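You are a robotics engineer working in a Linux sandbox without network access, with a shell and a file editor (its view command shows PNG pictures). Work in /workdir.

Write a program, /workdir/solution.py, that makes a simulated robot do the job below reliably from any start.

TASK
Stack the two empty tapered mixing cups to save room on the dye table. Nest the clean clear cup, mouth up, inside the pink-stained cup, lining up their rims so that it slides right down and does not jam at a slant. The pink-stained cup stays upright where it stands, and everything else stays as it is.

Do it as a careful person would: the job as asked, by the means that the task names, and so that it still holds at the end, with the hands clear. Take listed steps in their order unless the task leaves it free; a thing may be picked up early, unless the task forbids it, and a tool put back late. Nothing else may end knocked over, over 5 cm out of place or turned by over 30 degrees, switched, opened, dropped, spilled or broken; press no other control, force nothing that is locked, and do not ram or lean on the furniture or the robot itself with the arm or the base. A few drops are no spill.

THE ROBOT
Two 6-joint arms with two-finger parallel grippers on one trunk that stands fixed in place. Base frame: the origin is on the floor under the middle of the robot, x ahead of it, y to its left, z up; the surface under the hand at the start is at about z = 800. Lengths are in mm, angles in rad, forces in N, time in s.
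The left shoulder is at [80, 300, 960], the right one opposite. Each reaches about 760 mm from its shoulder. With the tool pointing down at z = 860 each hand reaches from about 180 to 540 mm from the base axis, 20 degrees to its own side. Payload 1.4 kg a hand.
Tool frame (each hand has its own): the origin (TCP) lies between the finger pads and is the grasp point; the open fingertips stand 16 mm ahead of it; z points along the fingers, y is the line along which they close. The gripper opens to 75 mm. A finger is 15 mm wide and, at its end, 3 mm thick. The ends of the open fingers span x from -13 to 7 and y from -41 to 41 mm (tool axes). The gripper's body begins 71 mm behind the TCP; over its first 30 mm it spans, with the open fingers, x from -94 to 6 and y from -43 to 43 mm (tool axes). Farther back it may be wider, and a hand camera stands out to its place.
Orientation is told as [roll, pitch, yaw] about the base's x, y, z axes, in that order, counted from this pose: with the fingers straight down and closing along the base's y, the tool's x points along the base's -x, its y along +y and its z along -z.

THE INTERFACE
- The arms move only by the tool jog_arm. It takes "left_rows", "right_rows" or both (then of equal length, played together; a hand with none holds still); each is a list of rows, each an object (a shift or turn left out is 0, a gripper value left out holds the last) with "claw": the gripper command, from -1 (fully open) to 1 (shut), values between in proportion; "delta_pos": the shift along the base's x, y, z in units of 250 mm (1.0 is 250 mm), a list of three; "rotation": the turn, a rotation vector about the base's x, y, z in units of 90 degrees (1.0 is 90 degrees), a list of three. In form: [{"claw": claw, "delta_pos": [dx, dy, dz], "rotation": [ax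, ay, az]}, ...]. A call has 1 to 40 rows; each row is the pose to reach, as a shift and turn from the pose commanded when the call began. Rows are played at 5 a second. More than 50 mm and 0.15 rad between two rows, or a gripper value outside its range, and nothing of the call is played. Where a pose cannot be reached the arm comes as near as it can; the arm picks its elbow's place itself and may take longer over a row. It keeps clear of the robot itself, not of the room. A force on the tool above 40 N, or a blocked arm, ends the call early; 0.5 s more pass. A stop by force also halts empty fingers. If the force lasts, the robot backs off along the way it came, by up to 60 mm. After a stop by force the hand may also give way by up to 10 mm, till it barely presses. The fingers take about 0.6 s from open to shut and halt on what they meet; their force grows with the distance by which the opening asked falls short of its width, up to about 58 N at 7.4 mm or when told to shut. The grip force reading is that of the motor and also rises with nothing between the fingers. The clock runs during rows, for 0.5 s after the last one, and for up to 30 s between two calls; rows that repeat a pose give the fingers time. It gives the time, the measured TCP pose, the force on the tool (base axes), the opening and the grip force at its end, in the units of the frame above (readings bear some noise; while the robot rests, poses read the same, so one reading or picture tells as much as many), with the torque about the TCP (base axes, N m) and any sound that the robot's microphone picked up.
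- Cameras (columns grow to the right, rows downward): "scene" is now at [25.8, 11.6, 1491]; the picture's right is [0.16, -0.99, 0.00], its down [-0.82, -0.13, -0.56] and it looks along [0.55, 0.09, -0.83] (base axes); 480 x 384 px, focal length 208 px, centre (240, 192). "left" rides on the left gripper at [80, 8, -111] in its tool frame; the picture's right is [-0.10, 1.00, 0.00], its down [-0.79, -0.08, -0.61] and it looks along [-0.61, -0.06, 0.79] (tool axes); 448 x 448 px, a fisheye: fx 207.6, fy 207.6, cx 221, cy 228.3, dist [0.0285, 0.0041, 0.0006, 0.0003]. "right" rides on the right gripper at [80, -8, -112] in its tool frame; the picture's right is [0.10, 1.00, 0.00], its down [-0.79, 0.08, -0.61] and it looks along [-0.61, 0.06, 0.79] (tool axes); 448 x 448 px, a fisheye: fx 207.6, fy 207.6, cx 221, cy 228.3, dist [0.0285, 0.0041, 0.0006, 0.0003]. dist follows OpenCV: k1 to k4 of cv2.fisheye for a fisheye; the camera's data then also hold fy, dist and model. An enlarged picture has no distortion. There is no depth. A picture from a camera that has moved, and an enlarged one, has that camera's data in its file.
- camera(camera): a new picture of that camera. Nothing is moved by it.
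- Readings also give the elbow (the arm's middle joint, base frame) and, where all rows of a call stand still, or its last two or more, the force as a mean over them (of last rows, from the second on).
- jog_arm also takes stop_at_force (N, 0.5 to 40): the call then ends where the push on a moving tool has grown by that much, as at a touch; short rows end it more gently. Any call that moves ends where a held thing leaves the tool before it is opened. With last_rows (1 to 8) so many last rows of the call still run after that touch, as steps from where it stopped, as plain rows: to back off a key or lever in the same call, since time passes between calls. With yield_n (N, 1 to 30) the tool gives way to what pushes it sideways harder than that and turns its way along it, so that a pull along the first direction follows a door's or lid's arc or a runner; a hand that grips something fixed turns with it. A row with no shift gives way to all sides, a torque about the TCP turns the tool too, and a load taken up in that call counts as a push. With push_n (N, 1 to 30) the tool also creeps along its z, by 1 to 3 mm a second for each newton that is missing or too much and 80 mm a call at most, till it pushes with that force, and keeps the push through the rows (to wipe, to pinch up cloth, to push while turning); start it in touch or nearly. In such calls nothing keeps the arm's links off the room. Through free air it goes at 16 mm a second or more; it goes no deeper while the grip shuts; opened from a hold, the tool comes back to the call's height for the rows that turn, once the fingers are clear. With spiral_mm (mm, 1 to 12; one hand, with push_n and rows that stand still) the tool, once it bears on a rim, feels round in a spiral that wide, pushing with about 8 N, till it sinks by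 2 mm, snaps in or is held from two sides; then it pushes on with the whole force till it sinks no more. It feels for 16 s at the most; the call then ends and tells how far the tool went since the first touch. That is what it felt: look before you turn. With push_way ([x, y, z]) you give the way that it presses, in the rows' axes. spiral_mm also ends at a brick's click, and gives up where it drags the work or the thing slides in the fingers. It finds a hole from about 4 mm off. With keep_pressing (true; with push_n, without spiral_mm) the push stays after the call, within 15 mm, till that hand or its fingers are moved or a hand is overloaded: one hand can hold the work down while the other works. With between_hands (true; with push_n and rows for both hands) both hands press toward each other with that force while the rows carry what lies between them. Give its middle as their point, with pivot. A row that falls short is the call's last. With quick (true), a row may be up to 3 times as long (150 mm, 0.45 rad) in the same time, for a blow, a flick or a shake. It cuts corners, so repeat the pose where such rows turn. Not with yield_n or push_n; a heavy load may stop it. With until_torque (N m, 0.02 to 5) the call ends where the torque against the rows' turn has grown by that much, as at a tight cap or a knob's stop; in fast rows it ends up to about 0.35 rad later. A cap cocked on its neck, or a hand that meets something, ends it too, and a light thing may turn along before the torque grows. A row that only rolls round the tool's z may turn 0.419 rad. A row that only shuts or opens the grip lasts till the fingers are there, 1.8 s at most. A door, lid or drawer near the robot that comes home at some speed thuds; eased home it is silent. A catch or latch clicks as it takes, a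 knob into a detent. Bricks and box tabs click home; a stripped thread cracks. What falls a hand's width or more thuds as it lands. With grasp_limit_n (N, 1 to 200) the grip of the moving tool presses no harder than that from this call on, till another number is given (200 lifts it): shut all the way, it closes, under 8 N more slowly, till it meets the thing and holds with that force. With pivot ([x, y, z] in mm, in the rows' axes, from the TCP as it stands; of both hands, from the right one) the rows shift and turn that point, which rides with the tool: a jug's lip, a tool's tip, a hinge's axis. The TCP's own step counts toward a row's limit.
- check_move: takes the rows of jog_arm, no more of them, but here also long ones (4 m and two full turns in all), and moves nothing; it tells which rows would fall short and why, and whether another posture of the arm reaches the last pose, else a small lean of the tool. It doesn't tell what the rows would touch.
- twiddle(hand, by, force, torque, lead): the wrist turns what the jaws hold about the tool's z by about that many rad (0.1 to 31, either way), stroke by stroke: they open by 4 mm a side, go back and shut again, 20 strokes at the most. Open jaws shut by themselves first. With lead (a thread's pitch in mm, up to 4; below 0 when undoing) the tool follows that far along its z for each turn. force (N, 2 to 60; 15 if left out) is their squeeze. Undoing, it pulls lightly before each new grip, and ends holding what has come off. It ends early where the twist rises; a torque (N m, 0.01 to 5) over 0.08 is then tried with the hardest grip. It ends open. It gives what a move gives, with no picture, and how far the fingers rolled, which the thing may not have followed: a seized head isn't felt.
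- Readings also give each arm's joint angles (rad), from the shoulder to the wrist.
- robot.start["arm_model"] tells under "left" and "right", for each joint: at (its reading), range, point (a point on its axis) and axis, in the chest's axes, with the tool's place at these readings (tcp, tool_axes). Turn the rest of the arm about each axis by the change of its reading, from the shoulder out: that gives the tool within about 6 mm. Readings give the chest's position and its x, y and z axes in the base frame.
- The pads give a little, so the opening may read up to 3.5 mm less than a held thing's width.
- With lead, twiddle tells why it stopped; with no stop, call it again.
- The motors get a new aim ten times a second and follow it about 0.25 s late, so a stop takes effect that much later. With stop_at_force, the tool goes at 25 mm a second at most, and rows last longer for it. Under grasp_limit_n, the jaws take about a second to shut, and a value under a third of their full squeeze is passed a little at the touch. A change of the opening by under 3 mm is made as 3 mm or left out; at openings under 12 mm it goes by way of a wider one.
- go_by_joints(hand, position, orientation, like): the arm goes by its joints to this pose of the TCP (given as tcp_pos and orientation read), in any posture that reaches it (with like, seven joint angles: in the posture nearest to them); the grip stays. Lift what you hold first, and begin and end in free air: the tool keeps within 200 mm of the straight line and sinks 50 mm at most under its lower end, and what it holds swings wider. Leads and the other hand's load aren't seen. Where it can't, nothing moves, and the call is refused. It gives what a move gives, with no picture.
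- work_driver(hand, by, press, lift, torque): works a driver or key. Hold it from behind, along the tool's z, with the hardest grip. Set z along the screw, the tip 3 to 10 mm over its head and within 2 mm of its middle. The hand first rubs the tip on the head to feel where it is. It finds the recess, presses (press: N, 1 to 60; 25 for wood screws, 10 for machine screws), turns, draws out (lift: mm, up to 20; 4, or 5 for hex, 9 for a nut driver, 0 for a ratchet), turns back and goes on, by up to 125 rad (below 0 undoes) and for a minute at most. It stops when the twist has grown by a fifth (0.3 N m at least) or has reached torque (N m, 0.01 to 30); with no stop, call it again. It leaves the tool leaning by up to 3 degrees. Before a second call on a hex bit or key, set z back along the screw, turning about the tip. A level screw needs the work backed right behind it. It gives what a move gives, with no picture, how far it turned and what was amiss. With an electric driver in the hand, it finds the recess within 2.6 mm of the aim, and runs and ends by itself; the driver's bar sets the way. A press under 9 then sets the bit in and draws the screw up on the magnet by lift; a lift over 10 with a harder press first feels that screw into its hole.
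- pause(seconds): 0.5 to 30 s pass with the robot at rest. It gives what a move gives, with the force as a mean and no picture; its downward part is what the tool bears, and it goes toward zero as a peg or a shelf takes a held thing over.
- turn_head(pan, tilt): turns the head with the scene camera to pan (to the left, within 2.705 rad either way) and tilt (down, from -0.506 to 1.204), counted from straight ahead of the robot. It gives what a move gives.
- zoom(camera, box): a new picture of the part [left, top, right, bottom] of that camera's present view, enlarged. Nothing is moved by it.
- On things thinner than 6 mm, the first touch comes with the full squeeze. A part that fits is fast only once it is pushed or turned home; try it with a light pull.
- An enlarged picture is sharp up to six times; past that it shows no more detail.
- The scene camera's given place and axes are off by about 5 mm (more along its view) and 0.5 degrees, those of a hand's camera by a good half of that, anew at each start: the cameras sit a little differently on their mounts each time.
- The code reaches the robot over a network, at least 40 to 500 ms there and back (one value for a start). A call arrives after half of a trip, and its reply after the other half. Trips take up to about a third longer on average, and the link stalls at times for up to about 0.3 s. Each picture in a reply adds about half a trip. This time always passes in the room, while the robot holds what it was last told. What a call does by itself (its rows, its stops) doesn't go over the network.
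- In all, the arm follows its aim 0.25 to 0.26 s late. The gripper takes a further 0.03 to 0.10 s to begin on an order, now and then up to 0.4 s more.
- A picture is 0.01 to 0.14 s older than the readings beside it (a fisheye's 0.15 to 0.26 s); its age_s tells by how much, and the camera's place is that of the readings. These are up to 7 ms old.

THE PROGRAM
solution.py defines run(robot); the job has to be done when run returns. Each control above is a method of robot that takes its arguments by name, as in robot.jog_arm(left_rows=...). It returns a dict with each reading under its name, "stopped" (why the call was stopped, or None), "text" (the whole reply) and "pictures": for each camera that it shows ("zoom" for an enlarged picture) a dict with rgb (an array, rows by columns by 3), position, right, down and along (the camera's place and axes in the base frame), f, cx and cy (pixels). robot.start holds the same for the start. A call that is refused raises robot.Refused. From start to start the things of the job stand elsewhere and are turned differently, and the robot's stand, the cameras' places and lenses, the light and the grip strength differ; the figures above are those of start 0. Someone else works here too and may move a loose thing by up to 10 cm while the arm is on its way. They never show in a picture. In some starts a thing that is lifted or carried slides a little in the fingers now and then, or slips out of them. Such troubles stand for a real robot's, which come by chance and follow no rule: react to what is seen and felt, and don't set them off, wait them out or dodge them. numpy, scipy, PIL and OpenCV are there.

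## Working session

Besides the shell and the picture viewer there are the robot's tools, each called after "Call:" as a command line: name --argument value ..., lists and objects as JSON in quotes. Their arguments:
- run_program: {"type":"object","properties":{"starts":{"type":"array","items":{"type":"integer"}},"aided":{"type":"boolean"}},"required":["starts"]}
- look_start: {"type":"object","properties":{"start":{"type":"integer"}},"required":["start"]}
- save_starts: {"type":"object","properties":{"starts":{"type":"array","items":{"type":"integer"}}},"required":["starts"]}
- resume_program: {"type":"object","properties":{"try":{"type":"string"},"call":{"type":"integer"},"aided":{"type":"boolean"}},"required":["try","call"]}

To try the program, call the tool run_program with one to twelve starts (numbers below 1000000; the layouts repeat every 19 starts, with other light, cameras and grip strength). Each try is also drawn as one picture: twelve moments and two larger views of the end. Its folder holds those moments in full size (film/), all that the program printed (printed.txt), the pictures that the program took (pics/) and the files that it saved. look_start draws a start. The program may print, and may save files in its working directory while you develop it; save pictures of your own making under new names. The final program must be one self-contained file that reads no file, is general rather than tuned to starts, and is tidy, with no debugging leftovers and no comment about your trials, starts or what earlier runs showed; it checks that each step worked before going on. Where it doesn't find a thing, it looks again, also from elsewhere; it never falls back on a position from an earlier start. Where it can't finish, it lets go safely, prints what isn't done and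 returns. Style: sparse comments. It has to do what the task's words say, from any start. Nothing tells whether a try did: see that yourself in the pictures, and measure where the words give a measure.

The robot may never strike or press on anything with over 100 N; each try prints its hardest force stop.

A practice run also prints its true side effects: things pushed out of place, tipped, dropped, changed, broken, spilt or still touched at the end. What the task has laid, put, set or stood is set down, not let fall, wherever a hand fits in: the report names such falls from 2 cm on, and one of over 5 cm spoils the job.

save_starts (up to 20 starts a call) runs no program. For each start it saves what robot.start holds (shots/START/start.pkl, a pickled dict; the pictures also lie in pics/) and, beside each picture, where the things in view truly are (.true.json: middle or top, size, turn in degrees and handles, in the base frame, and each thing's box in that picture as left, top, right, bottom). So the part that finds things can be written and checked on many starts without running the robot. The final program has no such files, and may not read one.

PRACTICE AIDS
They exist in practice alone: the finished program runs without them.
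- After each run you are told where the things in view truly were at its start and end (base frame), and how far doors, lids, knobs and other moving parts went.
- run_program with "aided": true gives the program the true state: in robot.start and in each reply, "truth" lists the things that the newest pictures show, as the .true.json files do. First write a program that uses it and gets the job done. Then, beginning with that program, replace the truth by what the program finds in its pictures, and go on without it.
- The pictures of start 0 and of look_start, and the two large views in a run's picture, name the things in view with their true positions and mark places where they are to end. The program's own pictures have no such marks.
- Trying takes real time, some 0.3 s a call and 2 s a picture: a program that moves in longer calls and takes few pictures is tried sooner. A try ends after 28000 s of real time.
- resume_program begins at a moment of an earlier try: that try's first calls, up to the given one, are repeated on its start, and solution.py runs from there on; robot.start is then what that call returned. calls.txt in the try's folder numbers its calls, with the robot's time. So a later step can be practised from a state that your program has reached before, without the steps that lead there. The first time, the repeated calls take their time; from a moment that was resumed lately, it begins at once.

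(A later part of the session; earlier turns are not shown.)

Call:
run_program --starts '[653259,267953,833920,724085,988330,882488,30514,881268,488340,813751,261250,680599]'

```text
start 653259: the program ran to its end; ended at 106 s after 41 calls; force stops 0; side effects: none; picture: runs/021_start653259/film.png
truly, at the start (base frame, mm): clear mixing cup middle [535.0, -111.0, 840.0], turned -117.0 degrees; stained mixing cup middle [617.0, 25.0, 841.0], turned -145.0 degrees; jar lid middle [401.0, -250.0, 888.0], turned -90.0 degrees; white cotton square middle [464.0, 282.0, 801.0], its own corners [[330.0, 403.0, 802.0], [338.0, 166.0, 801.0], [581.0, 169.0, 801.0], [574.0, 406.0, 802.0]], 100% lying open; lemon yellow dye jar middle [401.0, -250.0, 846.0], turned -90.0 degrees; jar lid middle [449.0, -317.0, 888.0], turned -90.0 degrees; turquoise dye jar middle [449.0, -317.0, 846.0], turned -90.0 degrees; jar lid middle [427.0, -168.0, 888.0], turned -90.0 degrees; fuchsia dye jar middle [427.0, -168.0, 846.0], turned -90.0 degrees; round dye tub middle [446.0, -451.0, 846.0], turned -80.0 degrees; pink cloth bundle middle [446.0, -452.0, 834.0]; fuchsia dye bottle middle [556.0, -286.0, 885.0], turned -90.0 degrees; yellow dye bottle middle [552.0, -217.0, 885.0], turned -90.0 degrees; nozzle cap middle [556.0, -286.0, 982.0], turned -90.0 degrees; nozzle cap middle [552.0, -217.0, 982.0], turned -90.0 degrees; turquoise dye bottle middle [610.0, -245.0, 885.0], turned -90.0 degrees
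truly, at the end (base frame, mm): clear mixing cup middle [616.0, 25.0, 848.0], turned -105.0 degrees; stained mixing cup middle [617.0, 25.0, 841.0], turned -144.0 degrees; jar lid middle [401.0, -250.0, 888.0], turned -90.0 degrees; lemon yellow dye jar middle [401.0, -250.0, 846.0], turned -90.0 degrees; jar lid middle [449.0, -317.0, 888.0], turned -90.0 degrees; turquoise dye jar middle [449.0, -317.0, 846.0], turned -90.0 degrees; white cotton square middle [464.0, 282.0, 801.0], its own corners [[330.0, 403.0, 802.0], [338.0, 166.0, 801.0], [581.0, 169.0, 801.0], [574.0, 406.0, 802.0]], 100% lying open; jar lid middle [427.0, -168.0, 888.0], turned -90.0 degrees; fuchsia dye jar middle [427.0, -168.0, 846.0], turned -90.0 degrees; round dye tub middle [446.0, -451.0, 846.0], turned -80.0 degrees; pink cloth bundle middle [446.0, -452.0, 834.0]; fuchsia dye bottle middle [556.0, -286.0, 885.0], turned -90.0 degrees; yellow dye bottle middle [552.0, -217.0, 885.0], turned -90.0 degrees; nozzle cap middle [556.0, -286.0, 982.0], turned -90.0 degrees; nozzle cap middle [552.0, -217.0, 982.0], turned -90.0 degrees; turquoise dye bottle middle [610.0, -245.0, 885.0], turned -90.0 degrees
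The clear cup is nested in the pink-stained cup.

start 267953: the program ran to its end; ended at 85 s after 40 calls; force stops 0; side effects: none; picture: runs/021_start267953/film.png
truly, at the start (base frame, mm): clear mixing cup middle [516.0, -110.0, 840.0], turned 162.0 degrees; stained mixing cup middle [581.0, 15.0, 841.0], turned -160.0 degrees; jar lid middle [351.0, -300.0, 888.0], turned -90.0 degrees; lemon yellow dye jar middle [351.0, -300.0, 846.0], turned -90.0 degrees; jar lid middle [399.0, -367.0, 888.0], turned -90.0 degrees; white cotton square middle [414.0, 232.0, 801.0], its own corners [[280.0, 353.0, 802.0], [288.0, 116.0, 801.0], [531.0, 119.0, 801.0], [524.0, 356.0, 802.0]], 100% lying open; turquoise dye jar middle [399.0, -367.0, 846.0], turned -90.0 degrees; round dye tub middle [396.0, -501.0, 846.0], turned -80.0 degrees; pink cloth bundle middle [396.0, -502.0, 834.0]; jar lid middle [377.0, -218.0, 888.0], turned -90.0 degrees; fuchsia dye jar middle [377.0, -218.0, 846.0], turned -90.0 degrees; fuchsia dye bottle middle [506.0, -336.0, 885.0], turned -90.0 degrees; nozzle cap middle [506.0, -336.0, 982.0], turned -90.0 degrees; yellow dye bottle middle [502.0, -267.0, 885.0], turned -90.0 degrees; nozzle cap middle [502.0, -267.0, 982.0], turned -90.0 degrees; red nozzle tip middle [502.0, -267.0, 1003.0], turned -90.0 degrees
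truly, at the end (base frame, mm): clear mixing cup middle [581.0, 15.0, 849.0], turned -176.0 degrees; stained mixing cup middle [581.0, 15.0, 841.0], turned -160.0 degrees; jar lid middle [351.0, -300.0, 888.0], turned -90.0 degrees; lemon yellow dye jar middle [351.0, -300.0, 846.0], turned -90.0 degrees; jar lid middle [399.0, -367.0, 888.0], turned -90.0 degrees; turquoise dye jar middle [399.0, -367.0, 846.0], turned -90.0 degrees; round dye tub middle [396.0, -501.0, 846.0], turned -80.0 degrees; pink cloth bundle middle [396.0, -502.0, 834.0]; jar lid middle [377.0, -218.0, 888.0], turned -90.0 degrees; fuchsia dye jar middle [377.0, -218.0, 846.0], turned -90.0 degrees; white cotton square middle [414.0, 232.0, 801.0], its own corners [[280.0, 353.0, 802.0], [288.0, 116.0, 801.0], [531.0, 119.0, 801.0], [524.0, 356.0, 802.0]], 100% lying open; fuchsia dye bottle middle [506.0, -336.0, 885.0], turned -90.0 degrees; nozzle cap middle [506.0, -336.0, 982.0], turned -90.0 degrees; yellow dye bottle middle [502.0, -267.0, 885.0], turned -90.0 degrees; nozzle cap middle [502.0, -267.0, 982.0], turned -90.0 degrees; red nozzle tip middle [502.0, -267.0, 1003.0], turned -90.0 degrees
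The clear cup is nested in the pink-stained cup.

start 833920: the program ran to its end; ended at 85 s after 41 calls; force stops 0; side effects: none; picture: runs/021_start833920/film.png
truly, at the start (base frame, mm): clear mixing cup middle [500.0, -62.0, 840.0], turned 172.0 degrees; stained mixing cup middle [622.0, 96.0, 841.0], turned -72.0 degrees; jar lid middle [401.0, -250.0, 888.0], turned -90.0 degrees; white cotton square middle [464.0, 282.0, 801.0], its own corners [[330.0, 403.0, 802.0], [338.0, 166.0, 801.0], [581.0, 169.0, 801.0], [574.0, 406.0, 802.0]], 100% lying open; lemon yellow dye jar middle [401.0, -250.0, 846.0], turned -90.0 degrees; jar lid middle [449.0, -317.0, 888.0], turned -90.0 degrees; turquoise dye jar middle [449.0, -317.0, 846.0], turned -90.0 degrees; jar lid middle [427.0, -168.0, 888.0], turned -90.0 degrees; fuchsia dye jar middle [427.0, -168.0, 846.0], turned -90.0 degrees; round dye tub middle [446.0, -451.0, 846.0], turned -80.0 degrees; pink cloth bundle middle [446.0, -452.0, 834.0]; fuchsia dye bottle middle [556.0, -286.0, 885.0], turned -90.0 degrees; yellow dye bottle middle [552.0, -217.0, 885.0], turned -90.0 degrees; nozzle cap middle [556.0, -286.0, 982.0], turned -90.0 degrees; nozzle cap middle [552.0, -217.0, 982.0], turned -90.0 degrees; red nozzle tip middle [552.0, -217.0, 1003.0], turned -90.0 degrees
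truly, at the end (base frame, mm): clear mixing cup middle [619.0, 96.0, 849.0], turned -166.0 degrees; stained mixing cup middle [619.0, 96.0, 841.0], turned -66.0 degrees; jar lid middle [401.0, -250.0, 888.0], turned -90.0 degrees; lemon yellow dye jar middle [401.0, -250.0, 846.0], turned -90.0 degrees; jar lid middle [449.0, -317.0, 888.0], turned -90.0 degrees; turquoise dye jar middle [449.0, -317.0, 846.0], turned -90.0 degrees; white cotton square middle [464.0, 282.0, 801.0], its own corners [[330.0, 403.0, 802.0], [338.0, 166.0, 801.0], [581.0, 169.0, 801.0], [574.0, 406.0, 802.0]], 100% lying open; jar lid middle [427.0, -168.0, 888.0], turned -90.0 degrees; fuchsia dye jar middle [427.0, -168.0, 846.0], turned -90.0 degrees; round dye tub middle [446.0, -451.0, 846.0], turned -80.0 degrees; pink cloth bundle middle [446.0, -452.0, 834.0]; fuchsia dye bottle middle [556.0, -286.0, 885.0], turned -90.0 degrees; yellow dye bottle middle [552.0, -217.0, 885.0], turned -90.0 degrees; nozzle cap middle [556.0, -286.0, 982.0], turned -90.0 degrees; nozzle cap middle [552.0, -217.0, 982.0], turned -90.0 degrees; red nozzle tip middle [552.0, -217.0, 1003.0], turned -90.0 degrees
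The clear cup is nested in the pink-stained cup.

start 724085: the program ran to its end; ended at 91 s after 41 calls; force stops 0; side effects: none; picture: runs/021_start724085/film.png
truly, at the start (base frame, mm): clear mixing cup middle [571.0, -151.0, 840.0], turned -109.0 degrees; stained mixing cup middle [640.0, -49.0, 841.0], turned -86.0 degrees; jar lid middle [401.0, -300.0, 888.0], turned -90.0 degrees; lemon yellow dye jar middle [401.0, -300.0, 846.0], turned -90.0 degrees; white cotton square middle [464.0, 232.0, 801.0], its own corners [[330.0, 353.0, 802.0], [338.0, 116.0, 801.0], [581.0, 119.0, 801.0], [574.0, 356.0, 802.0]], 100% lying open; jar lid middle [427.0, -218.0, 888.0], turned -90.0 degrees; fuchsia dye jar middle [427.0, -218.0, 846.0], turned -90.0 degrees; turquoise dye jar middle [449.0, -367.0, 846.0], turned -90.0 degrees; yellow dye bottle middle [552.0, -267.0, 885.0], turned -90.0 degrees; round dye tub middle [446.0, -501.0, 846.0], turned -80.0 degrees; pink cloth bundle middle [446.0, -502.0, 834.0]; fuchsia dye bottle middle [556.0, -336.0, 885.0], turned -90.0 degrees; nozzle cap middle [552.0, -267.0, 982.0], turned -90.0 degrees; nozzle cap middle [556.0, -336.0, 982.0], turned -90.0 degrees; red nozzle tip middle [556.0, -336.0, 1003.0], turned -90.0 degrees; turquoise dye bottle middle [610.0, -295.0, 885.0], turned -90.0 degrees
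truly, at the end (base frame, mm): clear mixing cup middle [640.0, -49.0, 849.0], turned -105.0 degrees; stained mixing cup middle [640.0, -49.0, 841.0], turned -87.0 degrees; jar lid middle [401.0, -300.0, 888.0], turned -90.0 degrees; lemon yellow dye jar middle [401.0, -300.0, 846.0], turned -90.0 degrees; jar lid middle [427.0, -218.0, 888.0], turned -90.0 degrees; fuchsia dye jar middle [427.0, -218.0, 846.0], turned -90.0 degrees; turquoise dye jar middle [449.0, -367.0, 846.0], turned -90.0 degrees; white cotton square middle [464.0, 232.0, 801.0], its own corners [[330.0, 353.0, 802.0], [338.0, 116.0, 801.0], [581.0, 119.0, 801.0], [574.0, 356.0, 802.0]], 100% lying open; yellow dye bottle middle [552.0, -267.0, 885.0], turned -90.0 degrees; round dye tub middle [446.0, -501.0, 846.0], turned -80.0 degrees; pink cloth bundle middle [446.0, -502.0, 834.0]; fuchsia dye bottle middle [556.0, -336.0, 885.0], turned -90.0 degrees; nozzle cap middle [552.0, -267.0, 982.0], turned -90.0 degrees; nozzle cap middle [556.0, -336.0, 982.0], turned -90.0 degrees; red nozzle tip middle [556.0, -336.0, 1003.0], turned -90.0 degrees; turquoise dye bottle middle [610.0, -295.0, 885.0], turned -90.0 degrees
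The clear cup is nested in the pink-stained cup.

start 988330: the program ran to its end; ended at 95 s after 38 calls; force stops 0; side effects: none; picture: runs/021_start988330/film.png
truly, at the start (base frame, mm): clear mixing cup middle [519.0, -117.0, 840.0], turned -91.0 degrees; stained mixing cup middle [638.0, -15.0, 841.0], turned 47.0 degrees; jar lid middle [401.0, -300.0, 888.0], turned -90.0 degrees; lemon yellow dye jar middle [401.0, -300.0, 846.0], turned -90.0 degrees; white cotton square middle [464.0, 232.0, 801.0], its own corners [[330.0, 353.0, 802.0], [338.0, 116.0, 801.0], [581.0, 119.0, 801.0], [574.0, 356.0, 802.0]], 100% lying open; jar lid middle [427.0, -218.0, 888.0], turned -90.0 degrees; fuchsia dye jar middle [427.0, -218.0, 846.0], turned -90.0 degrees; jar lid middle [449.0, -367.0, 888.0], turned -90.0 degrees; turquoise dye jar middle [449.0, -367.0, 846.0], turned -90.0 degrees; yellow dye bottle middle [552.0, -267.0, 885.0], turned -90.0 degrees; round dye tub middle [446.0, -501.0, 846.0], turned -80.0 degrees; pink cloth bundle middle [446.0, -502.0, 834.0]; fuchsia dye bottle middle [556.0, -336.0, 885.0], turned -90.0 degrees; nozzle cap middle [552.0, -267.0, 982.0], turned -90.0 degrees; nozzle cap middle [556.0, -336.0, 982.0], turned -90.0 degrees; turquoise dye bottle middle [610.0, -295.0, 885.0], turned -90.0 degrees
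truly, at the end (base frame, mm): clear mixing cup middle [638.0, -15.0, 849.0], turned -76.0 degrees; stained mixing cup middle [638.0, -15.0, 841.0], turned 47.0 degrees; jar lid middle [401.0, -300.0, 888.0], turned -90.0 degrees; lemon yellow dye jar middle [401.0, -300.0, 846.0], turned -90.0 degrees; jar lid middle [427.0, -218.0, 888.0], turned -90.0 degrees; fuchsia dye jar middle [427.0, -218.0, 846.0], turned -90.0 degrees; jar lid middle [449.0, -367.0, 888.0], turned -90.0 degrees; turquoise dye jar middle [449.0, -367.0, 846.0], turned -90.0 degrees; white cotton square middle [464.0, 232.0, 801.0], its own corners [[330.0, 353.0, 802.0], [338.0, 116.0, 801.0], [581.0, 119.0, 801.0], [574.0, 356.0, 802.0]], 100% lying open; round dye tub middle [446.0, -501.0, 846.0], turned -80.0 degrees; yellow dye bottle middle [552.0, -267.0, 885.0], turned -90.0 degrees; pink cloth bundle middle [446.0, -502.0, 834.0]; fuchsia dye bottle middle [556.0, -336.0, 885.0], turned -90.0 degrees; nozzle cap middle [552.0, -267.0, 982.0], turned -90.0 degrees; nozzle cap middle [556.0, -336.0, 982.0], turned -90.0 degrees; turquoise dye bottle middle [610.0, -295.0, 885.0], turned -90.0 degrees
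The clear cup is nested in the pink-stained cup.

start 882488: the program ran to its end; ended at 81 s after 38 calls; force stops 0; side effects: none; picture: runs/021_start882488/film.png
truly, at the start (base frame, mm): clear mixing cup middle [571.0, -151.0, 840.0], turned -109.0 degrees; stained mixing cup middle [640.0, -49.0, 841.0], turned -86.0 degrees; jar lid middle [401.0, -300.0, 888.0], turned -90.0 degrees; lemon yellow dye jar middle [401.0, -300.0, 846.0], turned -90.0 degrees; white cotton square middle [464.0, 232.0, 801.0], its own corners [[330.0, 353.0, 802.0], [338.0, 116.0, 801.0], [581.0, 119.0, 801.0], [574.0, 356.0, 802.0]], 100% lying open; jar lid middle [427.0, -218.0, 888.0], turned -90.0 degrees; fuchsia dye jar middle [427.0, -218.0, 846.0], turned -90.0 degrees; turquoise dye jar middle [449.0, -367.0, 846.0], turned -90.0 degrees; yellow dye bottle middle [552.0, -267.0, 885.0], turned -90.0 degrees; round dye tub middle [446.0, -501.0, 846.0], turned -80.0 degrees; pink cloth bundle middle [446.0, -502.0, 834.0]; fuchsia dye bottle middle [556.0, -336.0, 885.0], turned -90.0 degrees; nozzle cap middle [552.0, -267.0, 982.0], turned -90.0 degrees; nozzle cap middle [556.0, -336.0, 982.0], turned -90.0 degrees; red nozzle tip middle [556.0, -336.0, 1003.0], turned -90.0 degrees; turquoise dye bottle middle [610.0, -295.0, 885.0], turned -90.0 degrees
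truly, at the end (base frame, mm): clear mixing cup middle [640.0, -49.0, 848.0], turned -100.0 degrees; stained mixing cup middle [640.0, -49.0, 841.0], turned -86.0 degrees; jar lid middle [401.0, -300.0, 888.0], turned -90.0 degrees; lemon yellow dye jar middle [401.0, -300.0, 846.0], turned -90.0 degrees; jar lid middle [427.0, -218.0, 888.0], turned -90.0 degrees; fuchsia dye jar middle [427.0, -218.0, 846.0], turned -90.0 degrees; turquoise dye jar middle [449.0, -367.0, 846.0], turned -90.0 degrees; white cotton square middle [464.0, 232.0, 801.0], its own corners [[330.0, 353.0, 802.0], [338.0, 116.0, 801.0], [581.0, 119.0, 801.0], [574.0, 356.0, 802.0]], 100% lying open; yellow dye bottle middle [552.0, -267.0, 885.0], turned -90.0 degrees; round dye tub middle [446.0, -501.0, 846.0], turned -80.0 degrees; pink cloth bundle middle [446.0, -502.0, 834.0]; fuchsia dye bottle middle [556.0, -336.0, 885.0], turned -90.0 degrees; nozzle cap middle [552.0, -267.0, 982.0], turned -90.0 degrees; nozzle cap middle [556.0, -336.0, 982.0], turned -90.0 degrees; red nozzle tip middle [556.0, -336.0, 1003.0], turned -90.0 degrees; turquoise dye bottle middle [610.0, -295.0, 885.0], turned -90.0 degrees
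The clear cup is nested in the pink-stained cup.

start 30514: the program ran to its end; ended at 93 s after 38 calls; force stops 0; side effects: none; picture: runs/021_start30514/film.png
truly, at the start (base frame, mm): clear mixing cup middle [587.0, -89.0, 840.0], turned -42.0 degrees; stained mixing cup middle [652.0, 102.0, 841.0], turned 152.0 degrees; jar lid middle [401.0, -250.0, 888.0], turned -90.0 degrees; white cotton square middle [464.0, 282.0, 801.0], its own corners [[330.0, 403.0, 802.0], [338.0, 166.0, 801.0], [581.0, 169.0, 801.0], [574.0, 406.0, 802.0]], 100% lying open; lemon yellow dye jar middle [401.0, -250.0, 846.0], turned -90.0 degrees; jar lid middle [449.0, -317.0, 888.0], turned -90.0 degrees; turquoise dye jar middle [449.0, -317.0, 846.0], turned -90.0 degrees; jar lid middle [427.0, -168.0, 888.0], turned -90.0 degrees; fuchsia dye jar middle [427.0, -168.0, 846.0], turned -90.0 degrees; round dye tub middle [446.0, -451.0, 846.0], turned -80.0 degrees; pink cloth bundle middle [446.0, -452.0, 834.0]; fuchsia dye bottle middle [556.0, -286.0, 885.0], turned -90.0 degrees; yellow dye bottle middle [552.0, -217.0, 885.0], turned -90.0 degrees; nozzle cap middle [556.0, -286.0, 982.0], turned -90.0 degrees; nozzle cap middle [552.0, -217.0, 982.0], turned -90.0 degrees; turquoise dye bottle middle [610.0, -245.0, 885.0], turned -90.0 degrees
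truly, at the end (base frame, mm): clear mixing cup middle [652.0, 103.0, 850.0], turned -18.0 degrees; stained mixing cup middle [652.0, 102.0, 841.0], turned 152.0 degrees; jar lid middle [401.0, -250.0, 888.0], turned -90.0 degrees; lemon yellow dye jar middle [401.0, -250.0, 846.0], turned -90.0 degrees; jar lid middle [449.0, -317.0, 888.0], turned -90.0 degrees; turquoise dye jar middle [449.0, -317.0, 846.0], turned -90.0 degrees; white cotton square middle [464.0, 282.0, 801.0], its own corners [[330.0, 403.0, 802.0], [338.0, 166.0, 801.0], [581.0, 169.0, 801.0], [574.0, 406.0, 802.0]], 100% lying open; jar lid middle [427.0, -168.0, 888.0], turned -90.0 degrees; fuchsia dye jar middle [427.0, -168.0, 846.0], turned -90.0 degrees; round dye tub middle [446.0, -451.0, 846.0], turned -80.0 degrees; pink cloth bundle middle [446.0, -452.0, 834.0]; fuchsia dye bottle middle [556.0, -286.0, 885.0], turned -90.0 degrees; yellow dye bottle middle [552.0, -217.0, 885.0], turned -90.0 degrees; nozzle cap middle [556.0, -286.0, 982.0], turned -90.0 degrees; nozzle cap middle [552.0, -217.0, 982.0], turned -90.0 degrees; turquoise dye bottle middle [610.0, -245.0, 885.0], turned -90.0 degrees
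The clear cup is nested in the pink-stained cup.

start 881268: the program ran to its end; ended at 80 s after 38 calls; force stops 0; side effects: none; picture: runs/021_start881268/film.png
truly, at the start (base frame, mm): clear mixing cup middle [500.0, -62.0, 840.0], turned 172.0 degrees; stained mixing cup middle [622.0, 96.0, 841.0], turned -72.0 degrees; jar lid middle [401.0, -250.0, 888.0], turned -90.0 degrees; white cotton square middle [464.0, 282.0, 801.0], its own corners [[330.0, 403.0, 802.0], [338.0, 166.0, 801.0], [581.0, 169.0, 801.0], [574.0, 406.0, 802.0]], 100% lying open; lemon yellow dye jar middle [401.0, -250.0, 846.0], turned -90.0 degrees; jar lid middle [449.0, -317.0, 888.0], turned -90.0 degrees; turquoise dye jar middle [449.0, -317.0, 846.0], turned -90.0 degrees; jar lid middle [427.0, -168.0, 888.0], turned -90.0 degrees; fuchsia dye jar middle [427.0, -168.0, 846.0], turned -90.0 degrees; round dye tub middle [446.0, -451.0, 846.0], turned -80.0 degrees; pink cloth bundle middle [446.0, -452.0, 834.0]; fuchsia dye bottle middle [556.0, -286.0, 885.0], turned -90.0 degrees; yellow dye bottle middle [552.0, -217.0, 885.0], turned -90.0 degrees; nozzle cap middle [556.0, -286.0, 982.0], turned -90.0 degrees; nozzle cap middle [552.0, -217.0, 982.0], turned -90.0 degrees; red nozzle tip middle [552.0, -217.0, 1003.0], turned -90.0 degrees
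truly, at the end (base frame, mm): clear mixing cup middle [622.0, 96.0, 849.0], turned -161.0 degrees; stained mixing cup middle [622.0, 96.0, 841.0], turned -71.0 degrees; jar lid middle [401.0, -250.0, 888.0], turned -90.0 degrees; lemon yellow dye jar middle [401.0, -250.0, 846.0], turned -90.0 degrees; jar lid middle [449.0, -317.0, 888.0], turned -90.0 degrees; turquoise dye jar middle [449.0, -317.0, 846.0], turned -90.0 degrees; white cotton square middle [464.0, 282.0, 801.0], its own corners [[330.0, 403.0, 802.0], [338.0, 166.0, 801.0], [581.0, 169.0, 801.0], [574.0, 406.0, 802.0]], 100% lying open; jar lid middle [427.0, -168.0, 888.0], turned -90.0 degrees; fuchsia dye jar middle [427.0, -168.0, 846.0], turned -90.0 degrees; round dye tub middle [446.0, -451.0, 846.0], turned -80.0 degrees; pink cloth bundle middle [446.0, -452.0, 834.0]; fuchsia dye bottle middle [556.0, -286.0, 885.0], turned -90.0 degrees; yellow dye bottle middle [552.0, -217.0, 885.0], turned -90.0 degrees; nozzle cap middle [556.0, -286.0, 982.0], turned -90.0 degrees; nozzle cap middle [552.0, -217.0, 982.0], turned -90.0 degrees; red nozzle tip middle [552.0, -217.0, 1003.0], turned -90.0 degrees
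The clear cup is nested in the pink-stained cup.

start 488340: the program ran to its end; ended at 85 s after 40 calls; force stops 0; side effects: none; picture: runs/021_start488340/film.png
truly, at the start (base frame, mm): clear mixing cup middle [570.0, -144.0, 840.0], turned -173.0 degrees; stained mixing cup middle [598.0, -18.0, 841.0], turned -92.0 degrees; jar lid middle [401.0, -300.0, 888.0], turned -90.0 degrees; lemon yellow dye jar middle [401.0, -300.0, 846.0], turned -90.0 degrees; white cotton square middle [464.0, 232.0, 801.0], its own corners [[330.0, 353.0, 802.0], [338.0, 116.0, 801.0], [581.0, 119.0, 801.0], [574.0, 356.0, 802.0]], 100% lying open; jar lid middle [427.0, -218.0, 888.0], turned -90.0 degrees; fuchsia dye jar middle [427.0, -218.0, 846.0], turned -90.0 degrees; turquoise dye jar middle [449.0, -367.0, 846.0], turned -90.0 degrees; yellow dye bottle middle [552.0, -267.0, 885.0], turned -90.0 degrees; round dye tub middle [446.0, -501.0, 846.0], turned -80.0 degrees; pink cloth bundle middle [446.0, -502.0, 834.0]; fuchsia dye bottle middle [556.0, -336.0, 885.0], turned -90.0 degrees; nozzle cap middle [552.0, -267.0, 982.0], turned -90.0 degrees; turquoise dye bottle middle [610.0, -295.0, 885.0], turned -90.0 degrees; nozzle cap middle [610.0, -295.0, 982.0], turned -90.0 degrees; square dye tub middle [631.0, -504.0, 838.0], turned -86.0 degrees
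truly, at the end (base frame, mm): clear mixing cup middle [597.0, -18.0, 849.0], turned -165.0 degrees; stained mixing cup middle [598.0, -18.0, 841.0], turned -92.0 degrees; jar lid middle [401.0, -300.0, 888.0], turned -90.0 degrees; lemon yellow dye jar middle [401.0, -300.0, 846.0], turned -90.0 degrees; jar lid middle [427.0, -218.0, 888.0], turned -90.0 degrees; fuchsia dye jar middle [427.0, -218.0, 846.0], turned -90.0 degrees; turquoise dye jar middle [449.0, -367.0, 846.0], turned -90.0 degrees; white cotton square middle [464.0, 232.0, 801.0], its own corners [[330.0, 353.0, 802.0], [338.0, 116.0, 801.0], [581.0, 119.0, 801.0], [574.0, 356.0, 802.0]], 100% lying open; yellow dye bottle middle [552.0, -267.0, 885.0], turned -90.0 degrees; round dye tub middle [446.0, -501.0, 846.0], turned -80.0 degrees; pink cloth bundle middle [446.0, -502.0, 834.0]; fuchsia dye bottle middle [556.0, -336.0, 885.0], turned -90.0 degrees; nozzle cap middle [552.0, -267.0, 982.0], turned -90.0 degrees; nozzle cap middle [556.0, -336.0, 982.0], turned -90.0 degrees; turquoise dye bottle middle [610.0, -295.0, 885.0], turned -90.0 degrees; nozzle cap middle [610.0, -295.0, 982.0], turned -90.0 degrees
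The clear cup is nested in the pink-stained cup.

start 813751: the program ran to its end; ended at 93 s after 41 calls; force stops 0; side effects: none; picture: runs/021_start813751/film.png
truly, at the start (base frame, mm): clear mixing cup middle [587.0, -89.0, 840.0], turned -42.0 degrees; stained mixing cup middle [652.0, 102.0, 841.0], turned 152.0 degrees; jar lid middle [401.0, -250.0, 888.0], turned -90.0 degrees; white cotton square middle [464.0, 282.0, 801.0], its own corners [[330.0, 403.0, 802.0], [338.0, 166.0, 801.0], [581.0, 169.0, 801.0], [574.0, 406.0, 802.0]], 100% lying open; lemon yellow dye jar middle [401.0, -250.0, 846.0], turned -90.0 degrees; jar lid middle [449.0, -317.0, 888.0], turned -90.0 degrees; turquoise dye jar middle [449.0, -317.0, 846.0], turned -90.0 degrees; jar lid middle [427.0, -168.0, 888.0], turned -90.0 degrees; fuchsia dye jar middle [427.0, -168.0, 846.0], turned -90.0 degrees; round dye tub middle [446.0, -451.0, 846.0], turned -80.0 degrees; pink cloth bundle middle [446.0, -452.0, 834.0]; fuchsia dye bottle middle [556.0, -286.0, 885.0], turned -90.0 degrees; yellow dye bottle middle [552.0, -217.0, 885.0], turned -90.0 degrees; nozzle cap middle [556.0, -286.0, 982.0], turned -90.0 degrees; nozzle cap middle [552.0, -217.0, 982.0], turned -90.0 degrees; turquoise dye bottle middle [610.0, -245.0, 885.0], turned -90.0 degrees
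truly, at the end (base frame, mm): clear mixing cup middle [652.0, 102.0, 848.0], turned -27.0 degrees; stained mixing cup middle [652.0, 102.0, 841.0], turned 152.0 degrees; jar lid middle [401.0, -250.0, 888.0], turned -90.0 degrees; lemon yellow dye jar middle [401.0, -250.0, 846.0], turned -90.0 degrees; jar lid middle [449.0, -317.0, 888.0], turned -90.0 degrees; turquoise dye jar middle [449.0, -317.0, 846.0], turned -90.0 degrees; white cotton square middle [464.0, 282.0, 801.0], its own corners [[330.0, 403.0, 802.0], [338.0, 166.0, 801.0], [581.0, 169.0, 801.0], [574.0, 406.0, 802.0]], 100% lying open; jar lid middle [427.0, -168.0, 888.0], turned -90.0 degrees; fuchsia dye jar middle [427.0, -168.0, 846.0], turned -90.0 degrees; round dye tub middle [446.0, -451.0, 846.0], turned -80.0 degrees; pink cloth bundle middle [446.0, -452.0, 834.0]; fuchsia dye bottle middle [556.0, -286.0, 885.0], turned -90.0 degrees; yellow dye bottle middle [552.0, -217.0, 885.0], turned -90.0 degrees; nozzle cap middle [556.0, -286.0, 982.0], turned -90.0 degrees; nozzle cap middle [552.0, -217.0, 982.0], turned -90.0 degrees; turquoise dye bottle middle [610.0, -245.0, 885.0], turned -90.0 degrees
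The clear cup is nested in the pink-stained cup.

start 261250: the program ran to its end; ended at 88 s after 44 calls; force stops 0; side effects: none; picture: runs/021_start261250/film.png
truly, at the start (base frame, mm): clear mixing cup middle [587.0, -89.0, 840.0], turned -42.0 degrees; stained mixing cup middle [652.0, 102.0, 841.0], turned 152.0 degrees; jar lid middle [401.0, -250.0, 888.0], turned -90.0 degrees; white cotton square middle [464.0, 282.0, 801.0], its own corners [[330.0, 403.0, 802.0], [338.0, 166.0, 801.0], [581.0, 169.0, 801.0], [574.0, 406.0, 802.0]], 100% lying open; lemon yellow dye jar middle [401.0, -250.0, 846.0], turned -90.0 degrees; jar lid middle [449.0, -317.0, 888.0], turned -90.0 degrees; turquoise dye jar middle [449.0, -317.0, 846.0], turned -90.0 degrees; jar lid middle [427.0, -168.0, 888.0], turned -90.0 degrees; fuchsia dye jar middle [427.0, -168.0, 846.0], turned -90.0 degrees; round dye tub middle [446.0, -451.0, 846.0], turned -80.0 degrees; pink cloth bundle middle [446.0, -452.0, 834.0]; fuchsia dye bottle middle [556.0, -286.0, 885.0], turned -90.0 degrees; yellow dye bottle middle [552.0, -217.0, 885.0], turned -90.0 degrees; nozzle cap middle [556.0, -286.0, 982.0], turned -90.0 degrees; nozzle cap middle [552.0, -217.0, 982.0], turned -90.0 degrees; turquoise dye bottle middle [610.0, -245.0, 885.0], turned -90.0 degrees
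truly, at the end (base frame, mm): clear mixing cup middle [652.0, 102.0, 849.0], turned -23.0 degrees; stained mixing cup middle [652.0, 102.0, 841.0], turned 153.0 degrees; jar lid middle [401.0, -250.0, 888.0], turned -90.0 degrees; lemon yellow dye jar middle [401.0, -250.0, 846.0], turned -90.0 degrees; jar lid middle [449.0, -317.0, 888.0], turned -90.0 degrees; turquoise dye jar middle [449.0, -317.0, 846.0], turned -90.0 degrees; jar lid middle [427.0, -168.0, 888.0], turned -90.0 degrees; white cotton square middle [464.0, 282.0, 801.0], its own corners [[330.0, 403.0, 802.0], [338.0, 166.0, 801.0], [581.0, 169.0, 801.0], [574.0, 406.0, 802.0]], 100% lying open; fuchsia dye jar middle [427.0, -168.0, 846.0], turned -90.0 degrees; round dye tub middle [446.0, -451.0, 846.0], turned -80.0 degrees; pink cloth bundle middle [446.0, -452.0, 834.0]; fuchsia dye bottle middle [556.0, -286.0, 885.0], turned -90.0 degrees; yellow dye bottle middle [552.0, -217.0, 885.0], turned -90.0 degrees; nozzle cap middle [556.0, -286.0, 982.0], turned -90.0 degrees; nozzle cap middle [552.0, -217.0, 982.0], turned -90.0 degrees; turquoise dye bottle middle [610.0, -245.0, 885.0], turned -90.0 degrees
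The clear cup is nested in the pink-stained cup.

start 680599: the program ran to its end; ended at 82 s after 38 calls; force stops 0; side effects: none; picture: runs/021_start680599/film.png
truly, at the start (base frame, mm): clear mixing cup middle [587.0, -89.0, 840.0], turned -42.0 degrees; stained mixing cup middle [652.0, 102.0, 841.0], turned 152.0 degrees; jar lid middle [401.0, -250.0, 888.0], turned -90.0 degrees; white cotton square middle [464.0, 282.0, 801.0], its own corners [[330.0, 403.0, 802.0], [338.0, 166.0, 801.0], [581.0, 169.0, 801.0], [574.0, 406.0, 802.0]], 100% lying open; lemon yellow dye jar middle [401.0, -250.0, 846.0], turned -90.0 degrees; jar lid middle [449.0, -317.0, 888.0], turned -90.0 degrees; turquoise dye jar middle [449.0, -317.0, 846.0], turned -90.0 degrees; jar lid middle [427.0, -168.0, 888.0], turned -90.0 degrees; fuchsia dye jar middle [427.0, -168.0, 846.0], turned -90.0 degrees; round dye tub middle [446.0, -451.0, 846.0], turned -80.0 degrees; pink cloth bundle middle [446.0, -452.0, 834.0]; fuchsia dye bottle middle [556.0, -286.0, 885.0], turned -90.0 degrees; yellow dye bottle middle [552.0, -217.0, 885.0], turned -90.0 degrees; nozzle cap middle [556.0, -286.0, 982.0], turned -90.0 degrees; nozzle cap middle [552.0, -217.0, 982.0], turned -90.0 degrees; turquoise dye bottle middle [610.0, -245.0, 885.0], turned -90.0 degrees
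truly, at the end (base frame, mm): clear mixing cup middle [652.0, 102.0, 848.0], turned -29.0 degrees; stained mixing cup middle [652.0, 102.0, 841.0], turned 152.0 degrees; jar lid middle [401.0, -250.0, 888.0], turned -90.0 degrees; lemon yellow dye jar middle [401.0, -250.0, 846.0], turned -90.0 degrees; jar lid middle [449.0, -317.0, 888.0], turned -90.0 degrees; turquoise dye jar middle [449.0, -317.0, 846.0], turned -90.0 degrees; white cotton square middle [464.0, 282.0, 801.0], its own corners [[330.0, 403.0, 802.0], [338.0, 166.0, 801.0], [581.0, 169.0, 801.0], [574.0, 406.0, 802.0]], 100% lying open; jar lid middle [427.0, -168.0, 888.0], turned -90.0 degrees; fuchsia dye jar middle [427.0, -168.0, 846.0], turned -90.0 degrees; round dye tub middle [446.0, -451.0, 846.0], turned -80.0 degrees; pink cloth bundle middle [446.0, -452.0, 834.0]; fuchsia dye bottle middle [556.0, -286.0, 885.0], turned -90.0 degrees; yellow dye bottle middle [552.0, -217.0, 885.0], turned -90.0 degrees; nozzle cap middle [556.0, -286.0, 982.0], turned -90.0 degrees; nozzle cap middle [552.0, -217.0, 982.0], turned -90.0 degrees; turquoise dye bottle middle [610.0, -245.0, 885.0], turned -90.0 degrees
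The clear cup is nested in the pink-stained cup.
```

```bash
cd /workdir; python3 dev/sum.py 021 | cut -c1-175
```

```text
start30514 grip [-3.8 -0.   7.4] drift 0.4 0.3 min 0.58 0.59 0.64 head ['0.72', '0.75'] gap 4.75 [ 0.8 1.6 18.5]  [-1.3, 1.5, 6.3], [-0.7, 0.8], 0.71 
start261250 grip [-4.5 -0.1  6.8] drift 0.4 0.4 min 0.6 0.58 0.61 head ['0.72', '0.73'] gap 7.42 [ 0.3 -2.9 22.]  [-0.8, -0. , 5.5], [-0.3, 0. ], 0.7 
start267953 grip [-4.4 -0.2  8.6] drift 0.5 0.3 min 0.59 0.59 0.65 head ['0.71', '0.78'] gap 5.24 [-0.1 -1.1 18.8]  [-1.1, 0.4, 5.9], [-0.2, 0.1], 0.72 
start488340 grip [-2.7  0.   7.3] drift 0.4 0.2 min 0.56 0.58 0.63 head ['0.71', '0.75'] gap 5.98 [-0.6 -0.2 18.7]  [-1.4, 0.5, 6. ], [-0.6, -0.1], 0.8 
start653259 grip [-6.   0.1  9.1] drift 0.7 1.4 min 0.48 0.53 0.58 head ['0.75', '0.75'] gap 5.47 [ 0.5 -1.4 20.5]  [0.1, 0.3, 3.9], [-0.7, 0. ], 0.65 
start680599 grip [-3.1 -0.1  7. ] drift 0.4 0.4 min 0.59 0.58 0.65 head ['0.74', '0.75'] gap 7.67 [ 0.5 1. 20.8]  [-1.5, 0.9, 4.3], [-1.2, 0.7], 0.66 
start724085 grip [-4.  -0.3  7. ] drift 2.0 2.5 min 0.56 0.6 0.59 head ['0.68', '0.76'] gap 5.89 [-1.1 -0. 23.3]  [-2. , 0.4, 7.4], [ 0.2, -1. ], 0.64 
start813751 grip [-3.3 -0.1  6. ] drift 0.4 0.4 min 0.62 0.59 0.65 head ['0.71', '0.72'] gap 6.53 [ 0.1 0.1 20.4]  [-0.6, 0.7, 3.1], [-0.7, 0.1], 0.83 
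start833920 grip [-2.7  0.1  5.9] drift 0.3 0.1 min 0.61 0.58 0.61 head ['0.73', '0.78'] gap 5.58 [-0.5 -0.5 18.9]  [-1.6, 0.2, 5.8], [-2. , -0.7], 0.74 
start881268 grip [-2.9 -0.2  6.4] drift 3.1 1.8 min 0.62 0.58 0.66 head ['0.73', '0.77'] gap 7.62 [ 0. -0.8 19.9]  [-0.8, -0.1, 5.7], [-0.9, -0.1], 0.63 
start882488 grip [-4.4 -0.1  3.9] drift 0.3 0.2 min 0.58 0.62 0.68 head ['0.72', '0.76'] gap 6.30 [ 0.2 -0. 22.]  [-1.2, 0.9, 4.8], [-0.8, 0. ], 0.77 
start988330 grip [-4.7  0.2  5.4] drift 0.3 0.2 min 0.6 0.62 0.68 head ['0.78', '0.77'] gap 6.78 [-0.3 0. 22.3]  [-0.9, -0.4, 6.4], [-0.5, -0.2], 0.78 
```

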